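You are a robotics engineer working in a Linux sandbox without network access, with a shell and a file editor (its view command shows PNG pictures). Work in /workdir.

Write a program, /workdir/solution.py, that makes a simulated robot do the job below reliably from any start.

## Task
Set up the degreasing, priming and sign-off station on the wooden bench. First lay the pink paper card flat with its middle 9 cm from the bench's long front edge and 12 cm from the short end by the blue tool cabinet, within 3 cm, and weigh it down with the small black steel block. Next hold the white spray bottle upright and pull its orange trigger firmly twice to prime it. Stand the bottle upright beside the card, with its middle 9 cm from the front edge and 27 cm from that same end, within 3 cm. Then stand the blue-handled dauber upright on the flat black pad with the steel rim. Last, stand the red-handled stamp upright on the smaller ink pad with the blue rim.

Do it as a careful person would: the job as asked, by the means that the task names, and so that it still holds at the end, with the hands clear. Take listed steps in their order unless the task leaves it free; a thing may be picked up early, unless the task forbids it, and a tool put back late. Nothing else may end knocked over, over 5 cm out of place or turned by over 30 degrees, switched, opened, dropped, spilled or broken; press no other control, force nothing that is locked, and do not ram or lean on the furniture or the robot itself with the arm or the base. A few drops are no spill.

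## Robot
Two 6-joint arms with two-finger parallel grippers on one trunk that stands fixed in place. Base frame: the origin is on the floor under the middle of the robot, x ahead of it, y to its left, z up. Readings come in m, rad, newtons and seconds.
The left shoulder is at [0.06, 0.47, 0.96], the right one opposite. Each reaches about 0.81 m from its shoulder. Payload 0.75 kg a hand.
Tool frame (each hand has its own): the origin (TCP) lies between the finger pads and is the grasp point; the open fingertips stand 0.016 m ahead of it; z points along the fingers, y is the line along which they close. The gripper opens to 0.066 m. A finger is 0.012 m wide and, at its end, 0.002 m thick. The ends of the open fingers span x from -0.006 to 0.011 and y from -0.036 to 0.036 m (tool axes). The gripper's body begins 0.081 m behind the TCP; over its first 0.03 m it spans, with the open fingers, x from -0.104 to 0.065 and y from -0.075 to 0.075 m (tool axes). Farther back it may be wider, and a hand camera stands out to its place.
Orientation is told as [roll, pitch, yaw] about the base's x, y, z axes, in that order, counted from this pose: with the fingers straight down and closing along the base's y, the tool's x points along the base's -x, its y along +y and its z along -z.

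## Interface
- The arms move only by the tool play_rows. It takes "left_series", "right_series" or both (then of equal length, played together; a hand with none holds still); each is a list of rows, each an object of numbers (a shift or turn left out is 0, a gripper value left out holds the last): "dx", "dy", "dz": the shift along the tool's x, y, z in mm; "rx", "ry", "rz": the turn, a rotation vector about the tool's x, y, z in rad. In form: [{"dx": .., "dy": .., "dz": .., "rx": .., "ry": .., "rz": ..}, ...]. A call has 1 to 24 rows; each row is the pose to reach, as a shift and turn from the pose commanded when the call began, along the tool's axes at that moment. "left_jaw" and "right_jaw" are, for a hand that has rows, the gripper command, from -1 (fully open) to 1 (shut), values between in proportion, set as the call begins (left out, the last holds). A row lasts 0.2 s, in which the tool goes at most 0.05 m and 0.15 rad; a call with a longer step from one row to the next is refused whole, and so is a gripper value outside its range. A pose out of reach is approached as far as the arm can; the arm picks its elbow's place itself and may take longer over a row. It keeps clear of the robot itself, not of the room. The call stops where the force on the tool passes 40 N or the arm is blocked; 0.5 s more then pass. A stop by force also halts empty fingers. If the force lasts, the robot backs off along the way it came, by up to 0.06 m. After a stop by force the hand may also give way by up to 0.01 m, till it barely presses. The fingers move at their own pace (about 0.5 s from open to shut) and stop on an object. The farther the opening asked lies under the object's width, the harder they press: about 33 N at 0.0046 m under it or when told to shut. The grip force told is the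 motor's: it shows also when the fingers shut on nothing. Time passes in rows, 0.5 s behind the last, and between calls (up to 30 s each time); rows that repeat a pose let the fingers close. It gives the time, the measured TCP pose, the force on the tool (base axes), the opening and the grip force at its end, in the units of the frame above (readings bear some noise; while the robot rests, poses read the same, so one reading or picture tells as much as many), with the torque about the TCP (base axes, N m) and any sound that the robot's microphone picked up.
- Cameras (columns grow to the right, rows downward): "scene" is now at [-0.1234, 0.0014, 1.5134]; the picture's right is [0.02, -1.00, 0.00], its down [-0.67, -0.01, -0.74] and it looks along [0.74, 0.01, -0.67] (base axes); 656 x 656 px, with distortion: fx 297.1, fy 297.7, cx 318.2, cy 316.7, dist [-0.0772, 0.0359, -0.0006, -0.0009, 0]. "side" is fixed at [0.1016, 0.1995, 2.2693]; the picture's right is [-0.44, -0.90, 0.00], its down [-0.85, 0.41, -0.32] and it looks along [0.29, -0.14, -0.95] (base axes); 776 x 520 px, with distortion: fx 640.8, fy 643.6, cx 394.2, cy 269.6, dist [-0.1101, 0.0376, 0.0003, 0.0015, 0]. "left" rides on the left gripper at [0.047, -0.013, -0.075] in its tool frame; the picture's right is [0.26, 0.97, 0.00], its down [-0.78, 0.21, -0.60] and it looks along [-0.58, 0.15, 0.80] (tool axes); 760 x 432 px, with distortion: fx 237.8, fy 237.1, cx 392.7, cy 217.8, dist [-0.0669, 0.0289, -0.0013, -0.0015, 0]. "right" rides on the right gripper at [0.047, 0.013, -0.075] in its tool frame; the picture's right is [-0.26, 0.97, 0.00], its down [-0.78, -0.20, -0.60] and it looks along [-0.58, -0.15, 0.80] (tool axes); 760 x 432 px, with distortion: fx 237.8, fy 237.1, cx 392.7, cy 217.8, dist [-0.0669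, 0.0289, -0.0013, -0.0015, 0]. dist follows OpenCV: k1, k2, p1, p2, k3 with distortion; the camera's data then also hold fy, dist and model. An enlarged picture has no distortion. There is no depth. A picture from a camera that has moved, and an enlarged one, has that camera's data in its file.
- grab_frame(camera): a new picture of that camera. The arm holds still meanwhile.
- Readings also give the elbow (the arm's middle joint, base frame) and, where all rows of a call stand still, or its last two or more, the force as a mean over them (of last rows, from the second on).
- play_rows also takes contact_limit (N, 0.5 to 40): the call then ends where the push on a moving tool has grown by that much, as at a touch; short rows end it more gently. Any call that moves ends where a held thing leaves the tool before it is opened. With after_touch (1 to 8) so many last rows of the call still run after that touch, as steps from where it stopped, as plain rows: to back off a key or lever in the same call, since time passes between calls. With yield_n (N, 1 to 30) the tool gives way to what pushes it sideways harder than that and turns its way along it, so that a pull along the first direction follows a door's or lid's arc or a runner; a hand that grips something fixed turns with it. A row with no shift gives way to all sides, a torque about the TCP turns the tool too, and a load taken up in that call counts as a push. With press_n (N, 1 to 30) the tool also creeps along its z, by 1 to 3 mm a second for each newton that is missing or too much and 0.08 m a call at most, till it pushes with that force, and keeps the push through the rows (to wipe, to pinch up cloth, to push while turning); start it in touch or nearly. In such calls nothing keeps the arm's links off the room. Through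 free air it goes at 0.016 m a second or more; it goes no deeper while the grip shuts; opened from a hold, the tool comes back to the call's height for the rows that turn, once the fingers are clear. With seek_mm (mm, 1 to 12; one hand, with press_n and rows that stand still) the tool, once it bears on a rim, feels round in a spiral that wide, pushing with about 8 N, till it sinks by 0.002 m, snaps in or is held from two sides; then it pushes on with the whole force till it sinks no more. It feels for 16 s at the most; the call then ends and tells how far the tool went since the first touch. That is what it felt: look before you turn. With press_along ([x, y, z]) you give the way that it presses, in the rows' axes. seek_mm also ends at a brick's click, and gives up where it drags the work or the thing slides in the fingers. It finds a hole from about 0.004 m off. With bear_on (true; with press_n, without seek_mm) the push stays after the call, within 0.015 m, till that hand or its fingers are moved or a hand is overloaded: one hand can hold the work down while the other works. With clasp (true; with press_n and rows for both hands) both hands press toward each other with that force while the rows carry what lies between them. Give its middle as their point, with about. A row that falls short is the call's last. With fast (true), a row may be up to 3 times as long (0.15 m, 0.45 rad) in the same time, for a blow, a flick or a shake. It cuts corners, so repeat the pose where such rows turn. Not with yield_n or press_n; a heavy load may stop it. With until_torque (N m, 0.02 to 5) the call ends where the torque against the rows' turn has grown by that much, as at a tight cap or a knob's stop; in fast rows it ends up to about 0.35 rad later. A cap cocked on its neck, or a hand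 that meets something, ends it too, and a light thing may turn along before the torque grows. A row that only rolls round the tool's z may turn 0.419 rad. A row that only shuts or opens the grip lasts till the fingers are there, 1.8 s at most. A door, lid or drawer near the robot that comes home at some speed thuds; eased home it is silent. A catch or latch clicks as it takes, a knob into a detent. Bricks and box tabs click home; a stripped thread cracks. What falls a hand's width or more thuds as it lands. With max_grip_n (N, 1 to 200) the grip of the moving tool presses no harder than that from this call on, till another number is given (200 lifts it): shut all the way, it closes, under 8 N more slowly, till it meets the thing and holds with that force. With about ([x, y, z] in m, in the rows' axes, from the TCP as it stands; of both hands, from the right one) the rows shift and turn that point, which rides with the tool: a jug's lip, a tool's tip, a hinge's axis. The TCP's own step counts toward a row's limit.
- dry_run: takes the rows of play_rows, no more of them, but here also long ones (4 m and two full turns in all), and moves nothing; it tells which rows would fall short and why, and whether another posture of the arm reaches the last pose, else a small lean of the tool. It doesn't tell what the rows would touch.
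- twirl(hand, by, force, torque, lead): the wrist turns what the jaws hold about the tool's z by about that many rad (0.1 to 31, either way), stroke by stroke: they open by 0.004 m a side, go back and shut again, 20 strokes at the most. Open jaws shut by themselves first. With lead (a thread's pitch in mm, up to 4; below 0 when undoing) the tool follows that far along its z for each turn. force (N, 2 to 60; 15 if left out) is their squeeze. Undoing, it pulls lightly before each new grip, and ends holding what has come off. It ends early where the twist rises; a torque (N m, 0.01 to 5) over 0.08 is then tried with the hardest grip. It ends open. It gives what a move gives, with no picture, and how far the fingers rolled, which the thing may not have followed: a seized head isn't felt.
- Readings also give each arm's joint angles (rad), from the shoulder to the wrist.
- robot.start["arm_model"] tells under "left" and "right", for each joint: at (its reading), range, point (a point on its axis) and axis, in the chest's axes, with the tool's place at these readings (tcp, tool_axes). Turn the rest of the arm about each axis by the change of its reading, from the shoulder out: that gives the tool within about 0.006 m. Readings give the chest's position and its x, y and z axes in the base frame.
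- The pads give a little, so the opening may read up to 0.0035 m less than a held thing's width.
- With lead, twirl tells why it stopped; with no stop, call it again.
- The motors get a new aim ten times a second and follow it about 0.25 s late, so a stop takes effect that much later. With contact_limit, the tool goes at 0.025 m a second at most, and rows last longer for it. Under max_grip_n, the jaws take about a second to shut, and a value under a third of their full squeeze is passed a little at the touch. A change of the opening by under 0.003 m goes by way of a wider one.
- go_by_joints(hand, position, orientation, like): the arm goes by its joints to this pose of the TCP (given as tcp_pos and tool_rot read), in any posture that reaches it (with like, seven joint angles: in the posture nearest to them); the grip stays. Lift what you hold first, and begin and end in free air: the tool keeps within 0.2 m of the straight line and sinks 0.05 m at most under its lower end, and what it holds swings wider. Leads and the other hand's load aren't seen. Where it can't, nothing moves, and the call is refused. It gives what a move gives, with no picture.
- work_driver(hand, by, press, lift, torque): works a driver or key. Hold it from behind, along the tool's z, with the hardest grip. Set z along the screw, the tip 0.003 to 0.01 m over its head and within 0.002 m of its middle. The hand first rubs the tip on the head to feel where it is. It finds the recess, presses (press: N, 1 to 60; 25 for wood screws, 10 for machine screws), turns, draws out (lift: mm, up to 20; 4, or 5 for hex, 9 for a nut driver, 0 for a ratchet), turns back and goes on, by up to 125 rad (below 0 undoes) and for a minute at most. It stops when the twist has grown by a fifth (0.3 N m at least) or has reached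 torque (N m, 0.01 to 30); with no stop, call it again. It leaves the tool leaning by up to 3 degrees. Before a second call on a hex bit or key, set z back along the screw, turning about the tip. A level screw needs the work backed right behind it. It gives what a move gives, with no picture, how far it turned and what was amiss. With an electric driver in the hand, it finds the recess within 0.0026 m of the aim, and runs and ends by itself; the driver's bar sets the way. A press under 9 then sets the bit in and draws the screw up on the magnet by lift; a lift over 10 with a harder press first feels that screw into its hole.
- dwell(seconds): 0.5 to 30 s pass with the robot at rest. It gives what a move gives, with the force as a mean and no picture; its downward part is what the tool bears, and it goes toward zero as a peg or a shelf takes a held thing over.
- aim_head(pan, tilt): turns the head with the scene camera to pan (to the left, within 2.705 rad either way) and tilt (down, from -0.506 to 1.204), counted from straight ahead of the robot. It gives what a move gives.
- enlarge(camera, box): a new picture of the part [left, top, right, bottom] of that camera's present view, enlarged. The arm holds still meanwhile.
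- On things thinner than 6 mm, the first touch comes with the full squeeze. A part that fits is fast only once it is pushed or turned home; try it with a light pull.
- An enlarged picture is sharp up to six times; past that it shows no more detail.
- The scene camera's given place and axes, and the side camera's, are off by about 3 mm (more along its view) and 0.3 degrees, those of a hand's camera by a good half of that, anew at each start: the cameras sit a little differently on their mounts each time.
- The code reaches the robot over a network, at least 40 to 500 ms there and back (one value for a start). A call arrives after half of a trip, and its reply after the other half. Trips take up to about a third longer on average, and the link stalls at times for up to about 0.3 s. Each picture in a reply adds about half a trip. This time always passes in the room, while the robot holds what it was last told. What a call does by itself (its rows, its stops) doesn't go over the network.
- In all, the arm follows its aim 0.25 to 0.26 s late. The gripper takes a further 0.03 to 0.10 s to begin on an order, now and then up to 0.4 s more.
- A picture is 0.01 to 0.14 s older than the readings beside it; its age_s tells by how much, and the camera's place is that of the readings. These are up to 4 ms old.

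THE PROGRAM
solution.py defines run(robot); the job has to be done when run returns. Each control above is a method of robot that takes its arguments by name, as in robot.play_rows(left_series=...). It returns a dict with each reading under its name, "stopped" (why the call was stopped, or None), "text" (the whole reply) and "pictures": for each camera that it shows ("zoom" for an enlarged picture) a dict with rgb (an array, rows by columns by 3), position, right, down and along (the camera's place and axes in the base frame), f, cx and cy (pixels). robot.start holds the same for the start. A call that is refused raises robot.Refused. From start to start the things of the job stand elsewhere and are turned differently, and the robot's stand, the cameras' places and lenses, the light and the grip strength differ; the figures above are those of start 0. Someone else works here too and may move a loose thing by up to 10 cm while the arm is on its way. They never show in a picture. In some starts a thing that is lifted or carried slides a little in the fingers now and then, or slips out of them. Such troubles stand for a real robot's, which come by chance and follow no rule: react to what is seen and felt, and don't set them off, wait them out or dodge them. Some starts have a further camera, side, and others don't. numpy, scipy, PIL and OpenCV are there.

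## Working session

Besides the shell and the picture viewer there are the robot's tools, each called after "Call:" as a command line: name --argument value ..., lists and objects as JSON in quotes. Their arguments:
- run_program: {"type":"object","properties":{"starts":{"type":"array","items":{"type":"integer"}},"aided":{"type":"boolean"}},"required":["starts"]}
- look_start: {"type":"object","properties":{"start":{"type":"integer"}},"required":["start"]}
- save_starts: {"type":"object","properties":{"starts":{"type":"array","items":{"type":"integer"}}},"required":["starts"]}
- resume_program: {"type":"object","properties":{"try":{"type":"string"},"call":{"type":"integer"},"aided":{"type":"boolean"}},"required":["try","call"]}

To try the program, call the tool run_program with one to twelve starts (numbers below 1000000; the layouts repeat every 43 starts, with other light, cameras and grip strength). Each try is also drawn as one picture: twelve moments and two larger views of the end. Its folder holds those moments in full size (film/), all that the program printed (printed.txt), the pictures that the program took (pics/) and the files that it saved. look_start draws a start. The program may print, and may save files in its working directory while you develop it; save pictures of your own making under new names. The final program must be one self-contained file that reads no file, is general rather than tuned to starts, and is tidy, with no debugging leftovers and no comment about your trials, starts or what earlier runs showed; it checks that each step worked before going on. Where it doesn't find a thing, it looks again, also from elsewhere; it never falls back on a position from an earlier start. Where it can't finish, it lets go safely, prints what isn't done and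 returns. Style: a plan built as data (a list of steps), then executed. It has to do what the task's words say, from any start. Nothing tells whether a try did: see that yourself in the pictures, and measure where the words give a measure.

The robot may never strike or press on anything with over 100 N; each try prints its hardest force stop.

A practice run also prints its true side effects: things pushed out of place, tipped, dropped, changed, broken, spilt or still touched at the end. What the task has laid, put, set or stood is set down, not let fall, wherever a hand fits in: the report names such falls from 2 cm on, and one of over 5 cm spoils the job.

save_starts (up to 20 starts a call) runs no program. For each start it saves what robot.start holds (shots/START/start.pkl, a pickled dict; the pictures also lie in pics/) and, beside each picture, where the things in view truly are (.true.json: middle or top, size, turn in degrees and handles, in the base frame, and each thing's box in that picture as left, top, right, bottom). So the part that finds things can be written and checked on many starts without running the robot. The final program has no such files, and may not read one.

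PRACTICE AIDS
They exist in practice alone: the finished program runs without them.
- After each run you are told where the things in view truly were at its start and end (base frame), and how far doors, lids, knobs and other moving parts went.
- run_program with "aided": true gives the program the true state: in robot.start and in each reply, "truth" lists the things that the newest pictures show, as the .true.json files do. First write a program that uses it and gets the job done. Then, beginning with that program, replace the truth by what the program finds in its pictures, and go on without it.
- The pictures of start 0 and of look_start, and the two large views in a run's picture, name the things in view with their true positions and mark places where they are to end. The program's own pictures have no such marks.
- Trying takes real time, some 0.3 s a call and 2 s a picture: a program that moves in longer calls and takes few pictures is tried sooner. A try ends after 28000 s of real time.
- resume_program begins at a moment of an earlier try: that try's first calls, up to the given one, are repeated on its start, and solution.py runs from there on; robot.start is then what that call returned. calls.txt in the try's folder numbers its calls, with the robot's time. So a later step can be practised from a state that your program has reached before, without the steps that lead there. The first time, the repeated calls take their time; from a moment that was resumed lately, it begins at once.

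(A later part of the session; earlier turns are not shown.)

Call:
run_program --starts '[262,263,264,265,266,267,268,269,270,287,288,297]'

```text
start 262: the program ran to its end; ended at 333 s after 257 calls; force stops 0; side effects: none; picture: runs/068_start262/film.png
truly, at the start (base frame, m): index card middle [0.498, -0.083, 0.901], turned -180.0 degrees; fitting bench top top [0.78, 0.85, 0.9], turned -90.0 degrees; setting block middle [0.48, -0.32, 0.912], turned -180.0 degrees; spray bottle middle [0.549, 0.03, 1.035], turned 90.0 degrees; spray bottle trigger middle [0.549, -0.006, 1.125], turned to -0.0 degrees (shut 0.0, open 20.0); primer dauber middle [0.477, 0.299, 0.942], turned -64.0 degrees; primer pad middle [0.56, 0.226, 0.909], turned -93.0 degrees; rubber stamp middle [0.721, -0.313, 0.939], turned -128.0 degrees; ink pad middle [0.548, -0.237, 0.907], turned -78.0 degrees
truly, at the end (base frame, m): index card middle [0.502, -0.232, 0.901], turned 179.0 degrees; fitting bench top top [0.78, 0.85, 0.9], turned -90.0 degrees; setting block middle [0.49, -0.232, 0.915], turned 120.0 degrees; spray bottle middle [0.525, -0.072, 1.035], turned 98.0 degrees; spray bottle trigger middle [0.53, -0.109, 1.125], turned to -0.0 degrees (shut 0.0, open 20.0); primer dauber middle [0.556, 0.224, 0.961], turned -99.0 degrees; primer pad middle [0.56, 0.226, 0.909], turned -93.0 degrees; rubber stamp middle [0.591, -0.234, 0.954], turned -117.0 degrees; ink pad middle [0.588, -0.234, 0.908], turned -88.0 degrees; plastic cup middle [0.55, 0.56, 0.95], turned -180.0 degrees; kitchen scale tare button middle [0.514, 0.725, 0.919], slid to -0.0 (shut 0.0, open 0.002)
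truly, parts that move: spray bottle trigger turns from 0 (shut) to 20 (open) degrees: -0 at the start, -0 to 20 on the way, -0 at the end; kitchen scale tare button slides from 0 (shut) to 2 (open) mm: -0 at the start, -0 to -0 on the way, -0 at the end; warming oven heat dial turns from 0 (shut) to 270 (open) degrees: -0 at the start, -0 to -0 on the way, -0 at the end; warming oven door turns from 0 (shut) to 110 (open) degrees: 0 at the start, 0 to 0 on the way, 0 at the end; right fitting bench drawer slides from 0 (shut) to 465 (open) mm: 0 at the start, 0 to 0 on the way, 0 at the end
Planning anew: the ink pad is not where it was.
All steps are done.

start 263: the program ran to its end; ended at 290 s after 235 calls; force stops 0; side effects: none; picture: runs/068_start263/film.png
truly, at the start (base frame, m): index card middle [0.507, -0.148, 0.901], turned -180.0 degrees; fitting bench top top [0.78, 0.8, 0.9], turned -90.0 degrees; setting block middle [0.48, -0.37, 0.912], turned -180.0 degrees; spray bottle middle [0.468, 0.069, 1.035], turned 90.0 degrees; spray bottle trigger middle [0.468, 0.033, 1.125], turned to -0.0 degrees (shut 0.0, open 20.0); primer dauber middle [0.581, 0.343, 0.942], turned 39.0 degrees; primer pad middle [0.54, 0.21, 0.909], turned -69.0 degrees; rubber stamp middle [0.713, -0.347, 0.939], turned 36.0 degrees; ink pad middle [0.55, -0.285, 0.907], turned 74.0 degrees
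truly, at the end (base frame, m): index card middle [0.499, -0.279, 0.901], turned -180.0 degrees; fitting bench top top [0.78, 0.8, 0.9], turned -90.0 degrees; setting block middle [0.486, -0.28, 0.915], turned -120.0 degrees; spray bottle middle [0.52, -0.132, 1.035], turned 106.0 degrees; spray bottle trigger middle [0.53, -0.168, 1.125], turned to -0.0 degrees (shut 0.0, open 20.0); primer dauber middle [0.539, 0.207, 0.961], turned 72.0 degrees; primer pad middle [0.54, 0.21, 0.909], turned -69.0 degrees; rubber stamp middle [0.589, -0.279, 0.954], turned 60.0 degrees; ink pad middle [0.589, -0.28, 0.908], turned 82.0 degrees; plastic cup middle [0.55, 0.51, 0.95], turned -180.0 degrees; kitchen scale tare button middle [0.514, 0.675, 0.919], slid to -0.0 (shut 0.0, open 0.002)
truly, parts that move: spray bottle trigger turns from 0 (shut) to 20 (open) degrees: -0 at the start, -0 to 20 on the way, -0 at the end; kitchen scale tare button slides from 0 (shut) to 2 (open) mm: -0 at the start, -0 to -0 on the way, -0 at the end; warming oven door turns from 0 (shut) to 110 (open) degrees: 0 at the start, 0 to 0 on the way, 0 at the end; warming oven heat dial turns from 0 (shut) to 270 (open) degrees: -0 at the start, -0 to -0 on the way, -0 at the end; right fitting bench drawer slides from 0 (shut) to 465 (open) mm: 0 at the start, 0 to 0 on the way, 0 at the end
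All steps are done.

start 264: the program ran to its end; ended at 296 s after 242 calls; force stops 0; side effects: none; picture: runs/068_start264/film.png
truly, at the start (base frame, m): index card middle [0.456, -0.005, 0.901], turned -180.0 degrees; fitting bench top top [0.73, 0.9, 0.9], turned -90.0 degrees; setting block middle [0.495, -0.278, 0.912], turned 165.0 degrees; spray bottle middle [0.498, 0.101, 1.035], turned 90.0 degrees; spray bottle trigger middle [0.498, 0.065, 1.125], turned to -0.0 degrees (shut 0.0, open 20.0); primer dauber middle [0.493, 0.5, 0.942], turned -115.0 degrees; primer pad middle [0.474, 0.284, 0.909], turned 161.0 degrees; rubber stamp middle [0.614, -0.228, 0.939], turned -39.0 degrees; ink pad middle [0.478, -0.165, 0.907], turned -140.0 degrees; warming oven door middle [0.711, -0.084, 1.215], turned to 0.0 degrees (shut 0.0, open 110.0)
truly, at the end (base frame, m): index card middle [0.469, -0.198, 0.901], turned -180.0 degrees; fitting bench top top [0.73, 0.9, 0.9], turned -90.0 degrees; setting block middle [0.479, -0.21, 0.915], turned -150.0 degrees; spray bottle middle [0.472, -0.032, 1.035], turned 55.0 degrees; spray bottle trigger middle [0.45, -0.062, 1.125], turned to -0.0 degrees (shut 0.0, open 20.0); primer dauber middle [0.473, 0.282, 0.961], turned 170.0 degrees; primer pad middle [0.474, 0.284, 0.909], turned 161.0 degrees; rubber stamp middle [0.482, -0.119, 0.954], turned 24.0 degrees; ink pad middle [0.482, -0.122, 0.908], turned -161.0 degrees; plastic cup middle [0.5, 0.61, 0.95], turned -180.0 degrees; kitchen scale tare button middle [0.464, 0.775, 0.919], slid to -0.0 (shut 0.0, open 0.002); adhesive nozzle middle [0.64, 0.555, 0.93], turned -180.0 degrees
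truly, parts that move: spray bottle trigger turns from 0 (shut) to 20 (open) degrees: -0 at the start, -0 to 20 on the way, -0 at the end; warming oven door turns from 0 (shut) to 110 (open) degrees: 0 at the start, 0 to 0 on the way, 0 at the end; kitchen scale tare button slides from 0 (shut) to 2 (open) mm: -0 at the start, -0 to -0 on the way, -0 at the end; warming oven heat dial turns from 0 (shut) to 270 (open) degrees: -0 at the start, -0 to -0 on the way, -0 at the end; right fitting bench drawer slides from 0 (shut) to 465 (open) mm: 0 at the start, 0 to 0 on the way, 0 at the end
All steps are done.

start 265: the program ran to its end; ended at 310 s after 182 calls; force stops 0; side effects: none; picture: runs/068_start265/film.png
truly, at the start (base frame, m): index card middle [0.44, -0.139, 0.901], turned -180.0 degrees; fitting bench top top [0.73, 0.85, 0.9], turned -90.0 degrees; setting block middle [0.465, -0.337, 0.912], turned -4.0 degrees; spray bottle middle [0.485, 0.002, 1.035], turned 90.0 degrees; spray bottle trigger middle [0.485, -0.034, 1.125], turned to -0.0 degrees (shut 0.0, open 20.0); primer dauber middle [0.511, 0.341, 0.942], turned -62.0 degrees; primer pad middle [0.49, 0.165, 0.909], turned -59.0 degrees; rubber stamp middle [0.618, -0.246, 0.939], turned -27.0 degrees; ink pad middle [0.636, -0.077, 0.907], turned -23.0 degrees
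truly, at the end (base frame, m): index card middle [0.47, -0.231, 0.901], turned 179.0 degrees; fitting bench top top [0.73, 0.85, 0.9], turned -90.0 degrees; setting block middle [0.475, -0.226, 0.915], turned 1.0 degrees; spray bottle middle [0.471, -0.082, 1.035], turned 90.0 degrees; spray bottle trigger middle [0.471, -0.118, 1.125], turned to -0.0 degrees (shut 0.0, open 20.0); primer dauber middle [0.49, 0.163, 0.961], turned -62.0 degrees; primer pad middle [0.49, 0.165, 0.909], turned -59.0 degrees; rubber stamp middle [0.638, -0.075, 0.953], turned -31.0 degrees; ink pad middle [0.637, -0.076, 0.907], turned -22.0 degrees; plastic cup middle [0.5, 0.56, 0.95], turned -180.0 degrees; kitchen scale tare button middle [0.464, 0.725, 0.919], slid to -0.0 (shut 0.0, open 0.002); kitchen scale middle [0.55, 0.78, 0.909], turned -90.0 degrees; adhesive nozzle middle [0.64, 0.505, 0.93], turned -180.0 degrees
truly, parts that move: spray bottle trigger turns from 0 (shut) to 20 (open) degrees: -0 at the start, -0 to 20 on the way, -0 at the end; kitchen scale tare button slides from 0 (shut) to 2 (open) mm: -0 at the start, -0 to -0 on the way, -0 at the end; right fitting bench drawer slides from 0 (shut) to 465 (open) mm: 0 at the start, 0 to 0 on the way, 0 at the end; warming oven heat dial turns from 0 (shut) to 270 (open) degrees: -0 at the start, -0 to -0 on the way, -0 at the end; warming oven door turns from 0 (shut) to 110 (open) degrees: 0 at the start, 0 to 0 on the way, 0 at the end
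Planning anew: the card is not where it was.
All steps are done.

start 266: the program ran to its end; ended at 280 s after 195 calls; force stops 0; side effects: none; picture: runs/068_start266/film.png
truly, at the start (base frame, m): index card middle [0.567, -0.18, 0.901], turned 180.0 degrees; fitting bench top top [0.83, 0.75, 0.9], turned -90.0 degrees; setting block middle [0.53, -0.42, 0.912], turned 180.0 degrees; spray bottle middle [0.522, -0.082, 1.035], turned 90.0 degrees; spray bottle trigger middle [0.522, -0.118, 1.125], turned to -0.0 degrees (shut 0.0, open 20.0); primer dauber middle [0.544, 0.274, 0.942], turned 59.0 degrees; primer pad middle [0.572, 0.152, 0.909], turned -117.0 degrees; rubber stamp middle [0.565, -0.301, 0.939], turned 124.0 degrees; ink pad middle [0.733, -0.234, 0.907], turned -83.0 degrees
truly, at the end (base frame, m): index card middle [0.571, -0.329, 0.901], turned 180.0 degrees; fitting bench top top [0.83, 0.75, 0.9], turned -90.0 degrees; setting block middle [0.574, -0.33, 0.915], turned 150.0 degrees; spray bottle middle [0.571, -0.182, 1.035], turned 90.0 degrees; spray bottle trigger middle [0.571, -0.218, 1.125], turned to -0.0 degrees (shut 0.0, open 20.0); primer dauber middle [0.569, 0.151, 0.961], turned 63.0 degrees; primer pad middle [0.572, 0.152, 0.909], turned -117.0 degrees; rubber stamp middle [0.734, -0.237, 0.953], turned 122.0 degrees; ink pad middle [0.733, -0.234, 0.907], turned -83.0 degrees; kitchen scale tare button middle [0.564, 0.625, 0.919], slid to -0.0 (shut 0.0, open 0.002); plastic cup middle [0.6, 0.46, 0.95], turned 180.0 degrees
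truly, parts that move: spray bottle trigger turns from 0 (shut) to 20 (open) degrees: -0 at the start, -0 to 20 on the way, -0 at the end; kitchen scale tare button slides from 0 (shut) to 2 (open) mm: -0 at the start, -0 to -0 on the way, -0 at the end; warming oven door turns from 0 (shut) to 110 (open) degrees: 0 at the start, 0 to 0 on the way, 0 at the end; warming oven heat dial turns from 0 (shut) to 270 (open) degrees: -0 at the start, -0 to -0 on the way, -0 at the end; right fitting bench drawer slides from 0 (shut) to 465 (open) mm: 0 at the start, 0 to 0 on the way, 0 at the end
Planning anew: the card is not where it was.
All steps are done.

start 267: the program ran to its end; ended at 276 s after 189 calls; force stops 0; side effects: none; picture: runs/068_start267/film.png
truly, at the start (base frame, m): index card middle [0.434, -0.218, 0.901], turned -180.0 degrees; fitting bench top top [0.73, 0.75, 0.9], turned -90.0 degrees; setting block middle [0.43, -0.42, 0.912], turned -180.0 degrees; spray bottle middle [0.427, -0.023, 1.035], turned 90.0 degrees; spray bottle trigger middle [0.427, -0.059, 1.125], turned to -0.0 degrees (shut 0.0, open 20.0); primer dauber middle [0.487, 0.369, 0.942], turned 170.0 degrees; primer pad middle [0.451, 0.137, 0.909], turned -49.0 degrees; rubber stamp middle [0.409, -0.353, 0.939], turned 79.0 degrees; ink pad middle [0.558, -0.408, 0.907], turned -74.0 degrees; plastic cup middle [0.5, 0.46, 0.95], turned -180.0 degrees; kitchen scale tare button middle [0.464, 0.625, 0.919], slid to -0.0 (shut 0.0, open 0.002); adhesive nozzle middle [0.64, 0.405, 0.93], turned -180.0 degrees; kitchen scale middle [0.55, 0.68, 0.909], turned -90.0 degrees; adhesive nozzle middle [0.67, 0.485, 0.93], turned -180.0 degrees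; sponge middle [0.7, 0.3, 0.916]; adhesive nozzle middle [0.745, 0.43, 0.93], turned -180.0 degrees
truly, at the end (base frame, m): index card middle [0.465, -0.324, 0.901], turned -176.0 degrees; fitting bench top top [0.73, 0.75, 0.9], turned -90.0 degrees; setting block middle [0.466, -0.326, 0.915], turned -176.0 degrees; spray bottle middle [0.473, -0.182, 1.035], turned 101.0 degrees; spray bottle trigger middle [0.48, -0.218, 1.125], turned to -0.0 degrees (shut 0.0, open 20.0); primer dauber middle [0.451, 0.137, 0.961], turned 131.0 degrees; primer pad middle [0.451, 0.137, 0.909], turned -49.0 degrees; rubber stamp middle [0.561, -0.407, 0.953], turned 106.0 degrees; ink pad middle [0.56, -0.407, 0.907], turned -74.0 degrees; kitchen scale tare button middle [0.464, 0.625, 0.919], slid to -0.0 (shut 0.0, open 0.002); plastic cup middle [0.5, 0.46, 0.95], turned -180.0 degrees; kitchen scale middle [0.55, 0.68, 0.909], turned -90.0 degrees
truly, parts that move: spray bottle trigger turns from 0 (shut) to 20 (open) degrees: -0 at the start, -0 to 20 on the way, -0 at the end; kitchen scale tare button slides from 0 (shut) to 2 (open) mm: -0 at the start, -0 to -0 on the way, -0 at the end; warming oven door turns from 0 (shut) to 110 (open) degrees: 0 at the start, 0 to 0 on the way, 0 at the end; warming oven heat dial turns from 0 (shut) to 270 (open) degrees: -0 at the start, -0 to -0 on the way, -0 at the end; right fitting bench drawer slides from 0 (shut) to 465 (open) mm: 0 at the start, 0 to 0 on the way, 0 at the end
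All steps are done.

start 268: the program ran to its end; ended at 247 s after 204 calls; force stops 0; side effects: none; picture: runs/068_start268/film.png
truly, at the start (base frame, m): index card middle [0.434, -0.118, 0.901], turned 180.0 degrees; fitting bench top top [0.73, 0.85, 0.9], turned -90.0 degrees; setting block middle [0.452, -0.328, 0.912], turned 0.0 degrees; spray bottle middle [0.459, -0.001, 1.035], turned 90.0 degrees; spray bottle trigger middle [0.459, -0.037, 1.125], turned to -0.0 degrees (shut 0.0, open 20.0); primer dauber middle [0.548, 0.402, 0.942], turned 69.0 degrees; primer pad middle [0.432, 0.185, 0.909], turned -53.0 degrees; rubber stamp middle [0.48, -0.215, 0.939], turned 24.0 degrees; ink pad middle [0.614, -0.239, 0.907], turned 4.0 degrees
truly, at the end (base frame, m): index card middle [0.47, -0.233, 0.901], turned 178.0 degrees; fitting bench top top [0.73, 0.85, 0.9], turned -90.0 degrees; setting block middle [0.473, -0.229, 0.915], turned -3.0 degrees; spray bottle middle [0.471, -0.076, 1.035], turned 101.0 degrees; spray bottle trigger middle [0.478, -0.112, 1.125], turned to -0.0 degrees (shut 0.0, open 20.0); primer dauber middle [0.427, 0.182, 0.961], turned -25.0 degrees; primer pad middle [0.432, 0.185, 0.909], turned -53.0 degrees; rubber stamp middle [0.619, -0.24, 0.953], turned 2.0 degrees; ink pad middle [0.615, -0.239, 0.907], turned 5.0 degrees; plastic cup middle [0.5, 0.56, 0.95], turned 180.0 degrees; kitchen scale tare button middle [0.464, 0.725, 0.919], slid to -0.0 (shut 0.0, open 0.002); adhesive nozzle middle [0.64, 0.505, 0.93], turned 180.0 degrees; kitchen scale middle [0.55, 0.78, 0.909], turned -90.0 degrees
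truly, parts that move: spray bottle trigger turns from 0 (shut) to 20 (open) degrees: -0 at the start, -0 to 20 on the way, -0 at the end; kitchen scale tare button slides from 0 (shut) to 2 (open) mm: -0 at the start, -0 to -0 on the way, -0 at the end; warming oven door turns from 0 (shut) to 110 (open) degrees: 0 at the start, 0 to 0 on the way, 0 at the end; warming oven heat dial turns from 0 (shut) to 270 (open) degrees: -0 at the start, -0 to -0 on the way, -0 at the end; right fitting bench drawer slides from 0 (shut) to 465 (open) mm: 0 at the start, 0 to 0 on the way, 0 at the end
All steps are done.

start 269: the program ran to its end; ended at 349 s after 216 calls; force stops 0; side effects: none; picture: runs/068_start269/film.png
truly, at the start (base frame, m): index card middle [0.493, -0.178, 0.901], turned 180.0 degrees; fitting bench top top [0.78, 0.85, 0.9], turned -90.0 degrees; setting block middle [0.48, -0.32, 0.912], turned 180.0 degrees; spray bottle middle [0.502, 0.031, 1.035], turned 90.0 degrees; spray bottle trigger middle [0.502, -0.005, 1.125], turned to -0.0 degrees (shut 0.0, open 20.0); primer dauber middle [0.512, 0.333, 0.942], turned 152.0 degrees; primer pad middle [0.51, 0.221, 0.909], turned 30.0 degrees; rubber stamp middle [0.519, -0.271, 0.939], turned -4.0 degrees; ink pad middle [0.702, -0.175, 0.907], turned -67.0 degrees
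truly, at the end (base frame, m): index card middle [0.52, -0.211, 0.901], turned 179.0 degrees; fitting bench top top [0.78, 0.85, 0.9], turned -90.0 degrees; setting block middle [0.522, -0.212, 0.915], turned -180.0 degrees; spray bottle middle [0.516, -0.085, 1.035], turned 114.0 degrees; spray bottle trigger middle [0.531, -0.119, 1.125], turned to -0.0 degrees (shut 0.0, open 20.0); primer dauber middle [0.509, 0.223, 0.961], turned -164.0 degrees; primer pad middle [0.51, 0.221, 0.909], turned 30.0 degrees; rubber stamp middle [0.699, -0.169, 0.953], turned -32.0 degrees; ink pad middle [0.704, -0.175, 0.907], turned -66.0 degrees; plastic cup middle [0.55, 0.56, 0.95], turned 180.0 degrees; kitchen scale tare button middle [0.514, 0.725, 0.919], slid to -0.0 (shut 0.0, open 0.002)
truly, parts that move: spray bottle trigger turns from 0 (shut) to 20 (open) degrees: -0 at the start, -0 to 20 on the way, -0 at the end; kitchen scale tare button slides from 0 (shut) to 2 (open) mm: -0 at the start, -0 to -0 on the way, -0 at the end; warming oven heat dial turns from 0 (shut) to 270 (open) degrees: -0 at the start, -0 to -0 on the way, -0 at the end; warming oven door turns from 0 (shut) to 110 (open) degrees: 0 at the start, 0 to 0 on the way, 0 at the end; right fitting bench drawer slides from 0 (shut) to 465 (open) mm: 0 at the start, 0 to 0 on the way, 0 at the end
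All steps are done.

start 270: the program ran to its end; ended at 339 s after 202 calls; force stops 0; side effects: none; picture: runs/068_start270/film.png
truly, at the start (base frame, m): index card middle [0.431, -0.214, 0.901], turned 180.0 degrees; fitting bench top top [0.73, 0.8, 0.9], turned -90.0 degrees; setting block middle [0.466, -0.381, 0.912], turned 107.0 degrees; spray bottle middle [0.44, -0.043, 1.035], turned 90.0 degrees; spray bottle trigger middle [0.44, -0.079, 1.125], turned to -0.0 degrees (shut 0.0, open 20.0); primer dauber middle [0.501, 0.254, 0.942], turned 130.0 degrees; primer pad middle [0.508, 0.112, 0.909], turned -81.0 degrees; rubber stamp middle [0.598, -0.354, 0.939], turned 121.0 degrees; ink pad middle [0.563, -0.238, 0.907], turned 174.0 degrees; plastic cup middle [0.5, 0.51, 0.95], turned 180.0 degrees; kitchen scale tare button middle [0.464, 0.675, 0.919], slid to -0.0 (shut 0.0, open 0.002); adhesive nozzle middle [0.64, 0.455, 0.93], turned 180.0 degrees; adhesive nozzle middle [0.67, 0.535, 0.93], turned 180.0 degrees; kitchen scale middle [0.55, 0.73, 0.909], turned -90.0 degrees; sponge middle [0.7, 0.35, 0.916]; adhesive nozzle middle [0.745, 0.48, 0.93], turned 180.0 degrees
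truly, at the end (base frame, m): index card middle [0.455, -0.279, 0.901], turned 179.0 degrees; fitting bench top top [0.73, 0.8, 0.9], turned -90.0 degrees; setting block middle [0.455, -0.277, 0.915], turned 120.0 degrees; spray bottle middle [0.465, -0.121, 1.035], turned 110.0 degrees; spray bottle trigger middle [0.477, -0.155, 1.125], turned to -0.0 degrees (shut 0.0, open 20.0); primer dauber middle [0.506, 0.11, 0.961], turned 99.0 degrees; primer pad middle [0.508, 0.112, 0.909], turned -81.0 degrees; rubber stamp middle [0.581, -0.25, 0.953], turned 148.0 degrees; ink pad middle [0.579, -0.251, 0.907], turned 164.0 degrees; plastic cup middle [0.5, 0.51, 0.95], turned 180.0 degrees; kitchen scale tare button middle [0.464, 0.675, 0.919], slid to -0.0 (shut 0.0, open 0.002); kitchen scale middle [0.55, 0.73, 0.909], turned -90.0 degrees; adhesive nozzle middle [0.64, 0.455, 0.93], turned 180.0 degrees
truly, parts that move: spray bottle trigger turns from 0 (shut) to 20 (open) degrees: -0 at the start, -0 to 20 on the way, -0 at the end; kitchen scale tare button slides from 0 (shut) to 2 (open) mm: -0 at the start, -0 to -0 on the way, -0 at the end; warming oven door turns from 0 (shut) to 110 (open) degrees: 0 at the start, 0 to 0 on the way, 0 at the end; warming oven heat dial turns from 0 (shut) to 270 (open) degrees: -0 at the start, -0 to -0 on the way, -0 at the end; right fitting bench drawer slides from 0 (shut) to 465 (open) mm: 0 at the start, 0 to 0 on the way, 0 at the end
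All steps are done.

start 287: the program ran to its end; ended at 266 s after 214 calls; force stops 0; side effects: none; picture: runs/068_start287/film.png
truly, at the start (base frame, m): index card middle [0.491, -0.191, 0.901], turned 180.0 degrees; fitting bench top top [0.78, 0.85, 0.9], turned -90.0 degrees; setting block middle [0.51, -0.329, 0.912], turned -107.0 degrees; spray bottle middle [0.526, 0.032, 1.035], turned 90.0 degrees; spray bottle trigger middle [0.526, -0.004, 1.125], turned to -0.0 degrees (shut 0.0, open 20.0); primer dauber middle [0.58, 0.381, 0.942], turned -3.0 degrees; primer pad middle [0.471, 0.183, 0.909], turned -177.0 degrees; rubber stamp middle [0.721, -0.269, 0.939], turned 16.0 degrees; ink pad middle [0.643, -0.174, 0.907], turned -65.0 degrees
truly, at the end (base frame, m): index card middle [0.521, -0.227, 0.901], turned 179.0 degrees; fitting bench top top [0.78, 0.85, 0.9], turned -90.0 degrees; setting block middle [0.523, -0.226, 0.915], turned -91.0 degrees; spray bottle middle [0.513, -0.072, 1.035], turned 92.0 degrees; spray bottle trigger middle [0.514, -0.109, 1.125], turned to -0.0 degrees (shut 0.0, open 20.0); primer dauber middle [0.472, 0.183, 0.961], turned 2.0 degrees; primer pad middle [0.471, 0.183, 0.909], turned -177.0 degrees; rubber stamp middle [0.646, -0.172, 0.953], turned -7.0 degrees; ink pad middle [0.643, -0.174, 0.907], turned -65.0 degrees; plastic cup middle [0.55, 0.56, 0.95], turned 180.0 degrees
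truly, parts that move: spray bottle trigger turns from 0 (shut) to 20 (open) degrees: -0 at the start, -0 to 20 on the way, -0 at the end; kitchen scale tare button slides from 0 (shut) to 2 (open) mm: -0 at the start, -0 to -0 on the way, -0 at the end; warming oven heat dial turns from 0 (shut) to 270 (open) degrees: -0 at the start, -0 to -0 on the way, -0 at the end; warming oven door turns from 0 (shut) to 110 (open) degrees: 0 at the start, 0 to 0 on the way, 0 at the end; right fitting bench drawer slides from 0 (shut) to 465 (open) mm: 0 at the start, 0 to 0 on the way, 0 at the end
All steps are done.

start 288: the program ran to its end; ended at 234 s after 172 calls; force stops 0; side effects: none; picture: runs/068_start288/film.png
truly, at the start (base frame, m): index card middle [0.385, -0.146, 0.901], turned 180.0 degrees; fitting bench top top [0.68, 0.85, 0.9], turned -90.0 degrees; setting block middle [0.389, -0.336, 0.912], turned 173.0 degrees; spray bottle middle [0.37, -0.028, 1.035], turned 90.0 degrees; spray bottle trigger middle [0.37, -0.064, 1.125], turned to -0.0 degrees (shut 0.0, open 20.0); primer dauber middle [0.372, 0.323, 0.942], turned 106.0 degrees; primer pad middle [0.373, 0.152, 0.909], turned 99.0 degrees; rubber stamp middle [0.594, -0.323, 0.939], turned -176.0 degrees; ink pad middle [0.622, -0.18, 0.907], turned 85.0 degrees; warming oven door middle [0.661, -0.134, 1.215], turned to 0.0 degrees (shut 0.0, open 110.0); warming oven heat dial middle [0.644, -0.24, 0.972], turned to -0.0 degrees (shut 0.0, open 270.0); measuring jug middle [0.63, 0.24, 0.972], turned 20.0 degrees
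truly, at the end (base frame, m): index card middle [0.422, -0.231, 0.901], turned 179.0 degrees; fitting bench top top [0.68, 0.85, 0.9], turned -90.0 degrees; setting block middle [0.422, -0.228, 0.915], turned 119.0 degrees; spray bottle middle [0.425, -0.079, 1.035], turned 102.0 degrees; spray bottle trigger middle [0.432, -0.115, 1.125], turned to -0.0 degrees (shut 0.0, open 20.0); primer dauber middle [0.371, 0.149, 0.961], turned 96.0 degrees; primer pad middle [0.373, 0.152, 0.909], turned 99.0 degrees; rubber stamp middle [0.617, -0.175, 0.953], turned -158.0 degrees; ink pad middle [0.622, -0.179, 0.907], turned 85.0 degrees; plastic cup middle [0.45, 0.56, 0.95], turned 180.0 degrees; kitchen scale tare button middle [0.414, 0.725, 0.919], slid to -0.0 (shut 0.0, open 0.002); adhesive nozzle middle [0.59, 0.505, 0.93], turned 180.0 degrees; kitchen scale middle [0.5, 0.78, 0.909], turned -90.0 degrees; adhesive nozzle middle [0.62, 0.585, 0.93], turned 180.0 degrees
truly, parts that move: spray bottle trigger turns from 0 (shut) to 20 (open) degrees: -0 at the start, -0 to 20 on the way, -0 at the end; warming oven door turns from 0 (shut) to 110 (open) degrees: 0 at the start, 0 to 0 on the way, 0 at the end; warming oven heat dial turns from 0 (shut) to 270 (open) degrees: -0 at the start, -0 to -0 on the way, -0 at the end; kitchen scale tare button slides from 0 (shut) to 2 (open) mm: -0 at the start, -0 to -0 on the way, -0 at the end; right fitting bench drawer slides from 0 (shut) to 465 (open) mm: 0 at the start, 0 to 0 on the way, 0 at the end
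All steps are done.

start 297: the program ran to its end; ended at 259 s after 185 calls; force stops 0; side effects: none; picture: runs/068_start297/film.png
truly, at the start (base frame, m): index card middle [0.444, -0.295, 0.901], turned 180.0 degrees; fitting bench top top [0.73, 0.8, 0.9], turned -90.0 degrees; setting block middle [0.455, -0.385, 0.912], turned -6.0 degrees; spray bottle middle [0.434, -0.033, 1.035], turned 90.0 degrees; spray bottle trigger middle [0.434, -0.069, 1.125], turned to -0.0 degrees (shut 0.0, open 20.0); primer dauber middle [0.505, 0.193, 0.942], turned 103.0 degrees; primer pad middle [0.419, 0.192, 0.909], turned -97.0 degrees; rubber stamp middle [0.534, -0.314, 0.939], turned 99.0 degrees; ink pad middle [0.657, -0.298, 0.907], turned 15.0 degrees; plastic cup middle [0.5, 0.51, 0.95], turned 180.0 degrees; kitchen scale tare button middle [0.464, 0.675, 0.919], slid to -0.0 (shut 0.0, open 0.002); warming oven door middle [0.711, -0.184, 1.215], turned to 0.0 degrees (shut 0.0, open 110.0); adhesive nozzle middle [0.64, 0.455, 0.93], turned 180.0 degrees; warming oven heat dial middle [0.694, -0.29, 0.972], turned to -0.0 degrees (shut 0.0, open 270.0); kitchen scale middle [0.55, 0.73, 0.909], turned -90.0 degrees
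truly, at the end (base frame, m): index card middle [0.472, -0.279, 0.901], turned 180.0 degrees; fitting bench top top [0.73, 0.8, 0.9], turned -90.0 degrees; setting block middle [0.473, -0.28, 0.915], turned 1.0 degrees; spray bottle middle [0.464, -0.121, 1.035], turned 110.0 degrees; spray bottle trigger middle [0.477, -0.155, 1.125], turned to -0.0 degrees (shut 0.0, open 20.0); primer dauber middle [0.417, 0.19, 0.961], turned 87.0 degrees; primer pad middle [0.419, 0.192, 0.909], turned -97.0 degrees; rubber stamp middle [0.649, -0.299, 0.953], turned 98.0 degrees; ink pad middle [0.657, -0.298, 0.907], turned 15.0 degrees; plastic cup middle [0.5, 0.51, 0.95], turned 180.0 degrees; kitchen scale tare button middle [0.464, 0.675, 0.919], slid to -0.0 (shut 0.0, open 0.002); kitchen scale middle [0.55, 0.73, 0.909], turned -90.0 degrees; adhesive nozzle middle [0.64, 0.455, 0.93], turned 180.0 degrees
truly, parts that move: spray bottle trigger turns from 0 (shut) to 20 (open) degrees: -0 at the start, -0 to 20 on the way, -0 at the end; kitchen scale tare button slides from 0 (shut) to 2 (open) mm: -0 at the start, -0 to -0 on the way, -0 at the end; warming oven door turns from 0 (shut) to 110 (open) degrees: 0 at the start, 0 to 0 on the way, 0 at the end; warming oven heat dial turns from 0 (shut) to 270 (open) degrees: -0 at the start, -0 to -0 on the way, -0 at the end; right fitting bench drawer slides from 0 (shut) to 465 (open) mm: 0 at the start, 0 to 0 on the way, 0 at the end
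All steps are done.
```

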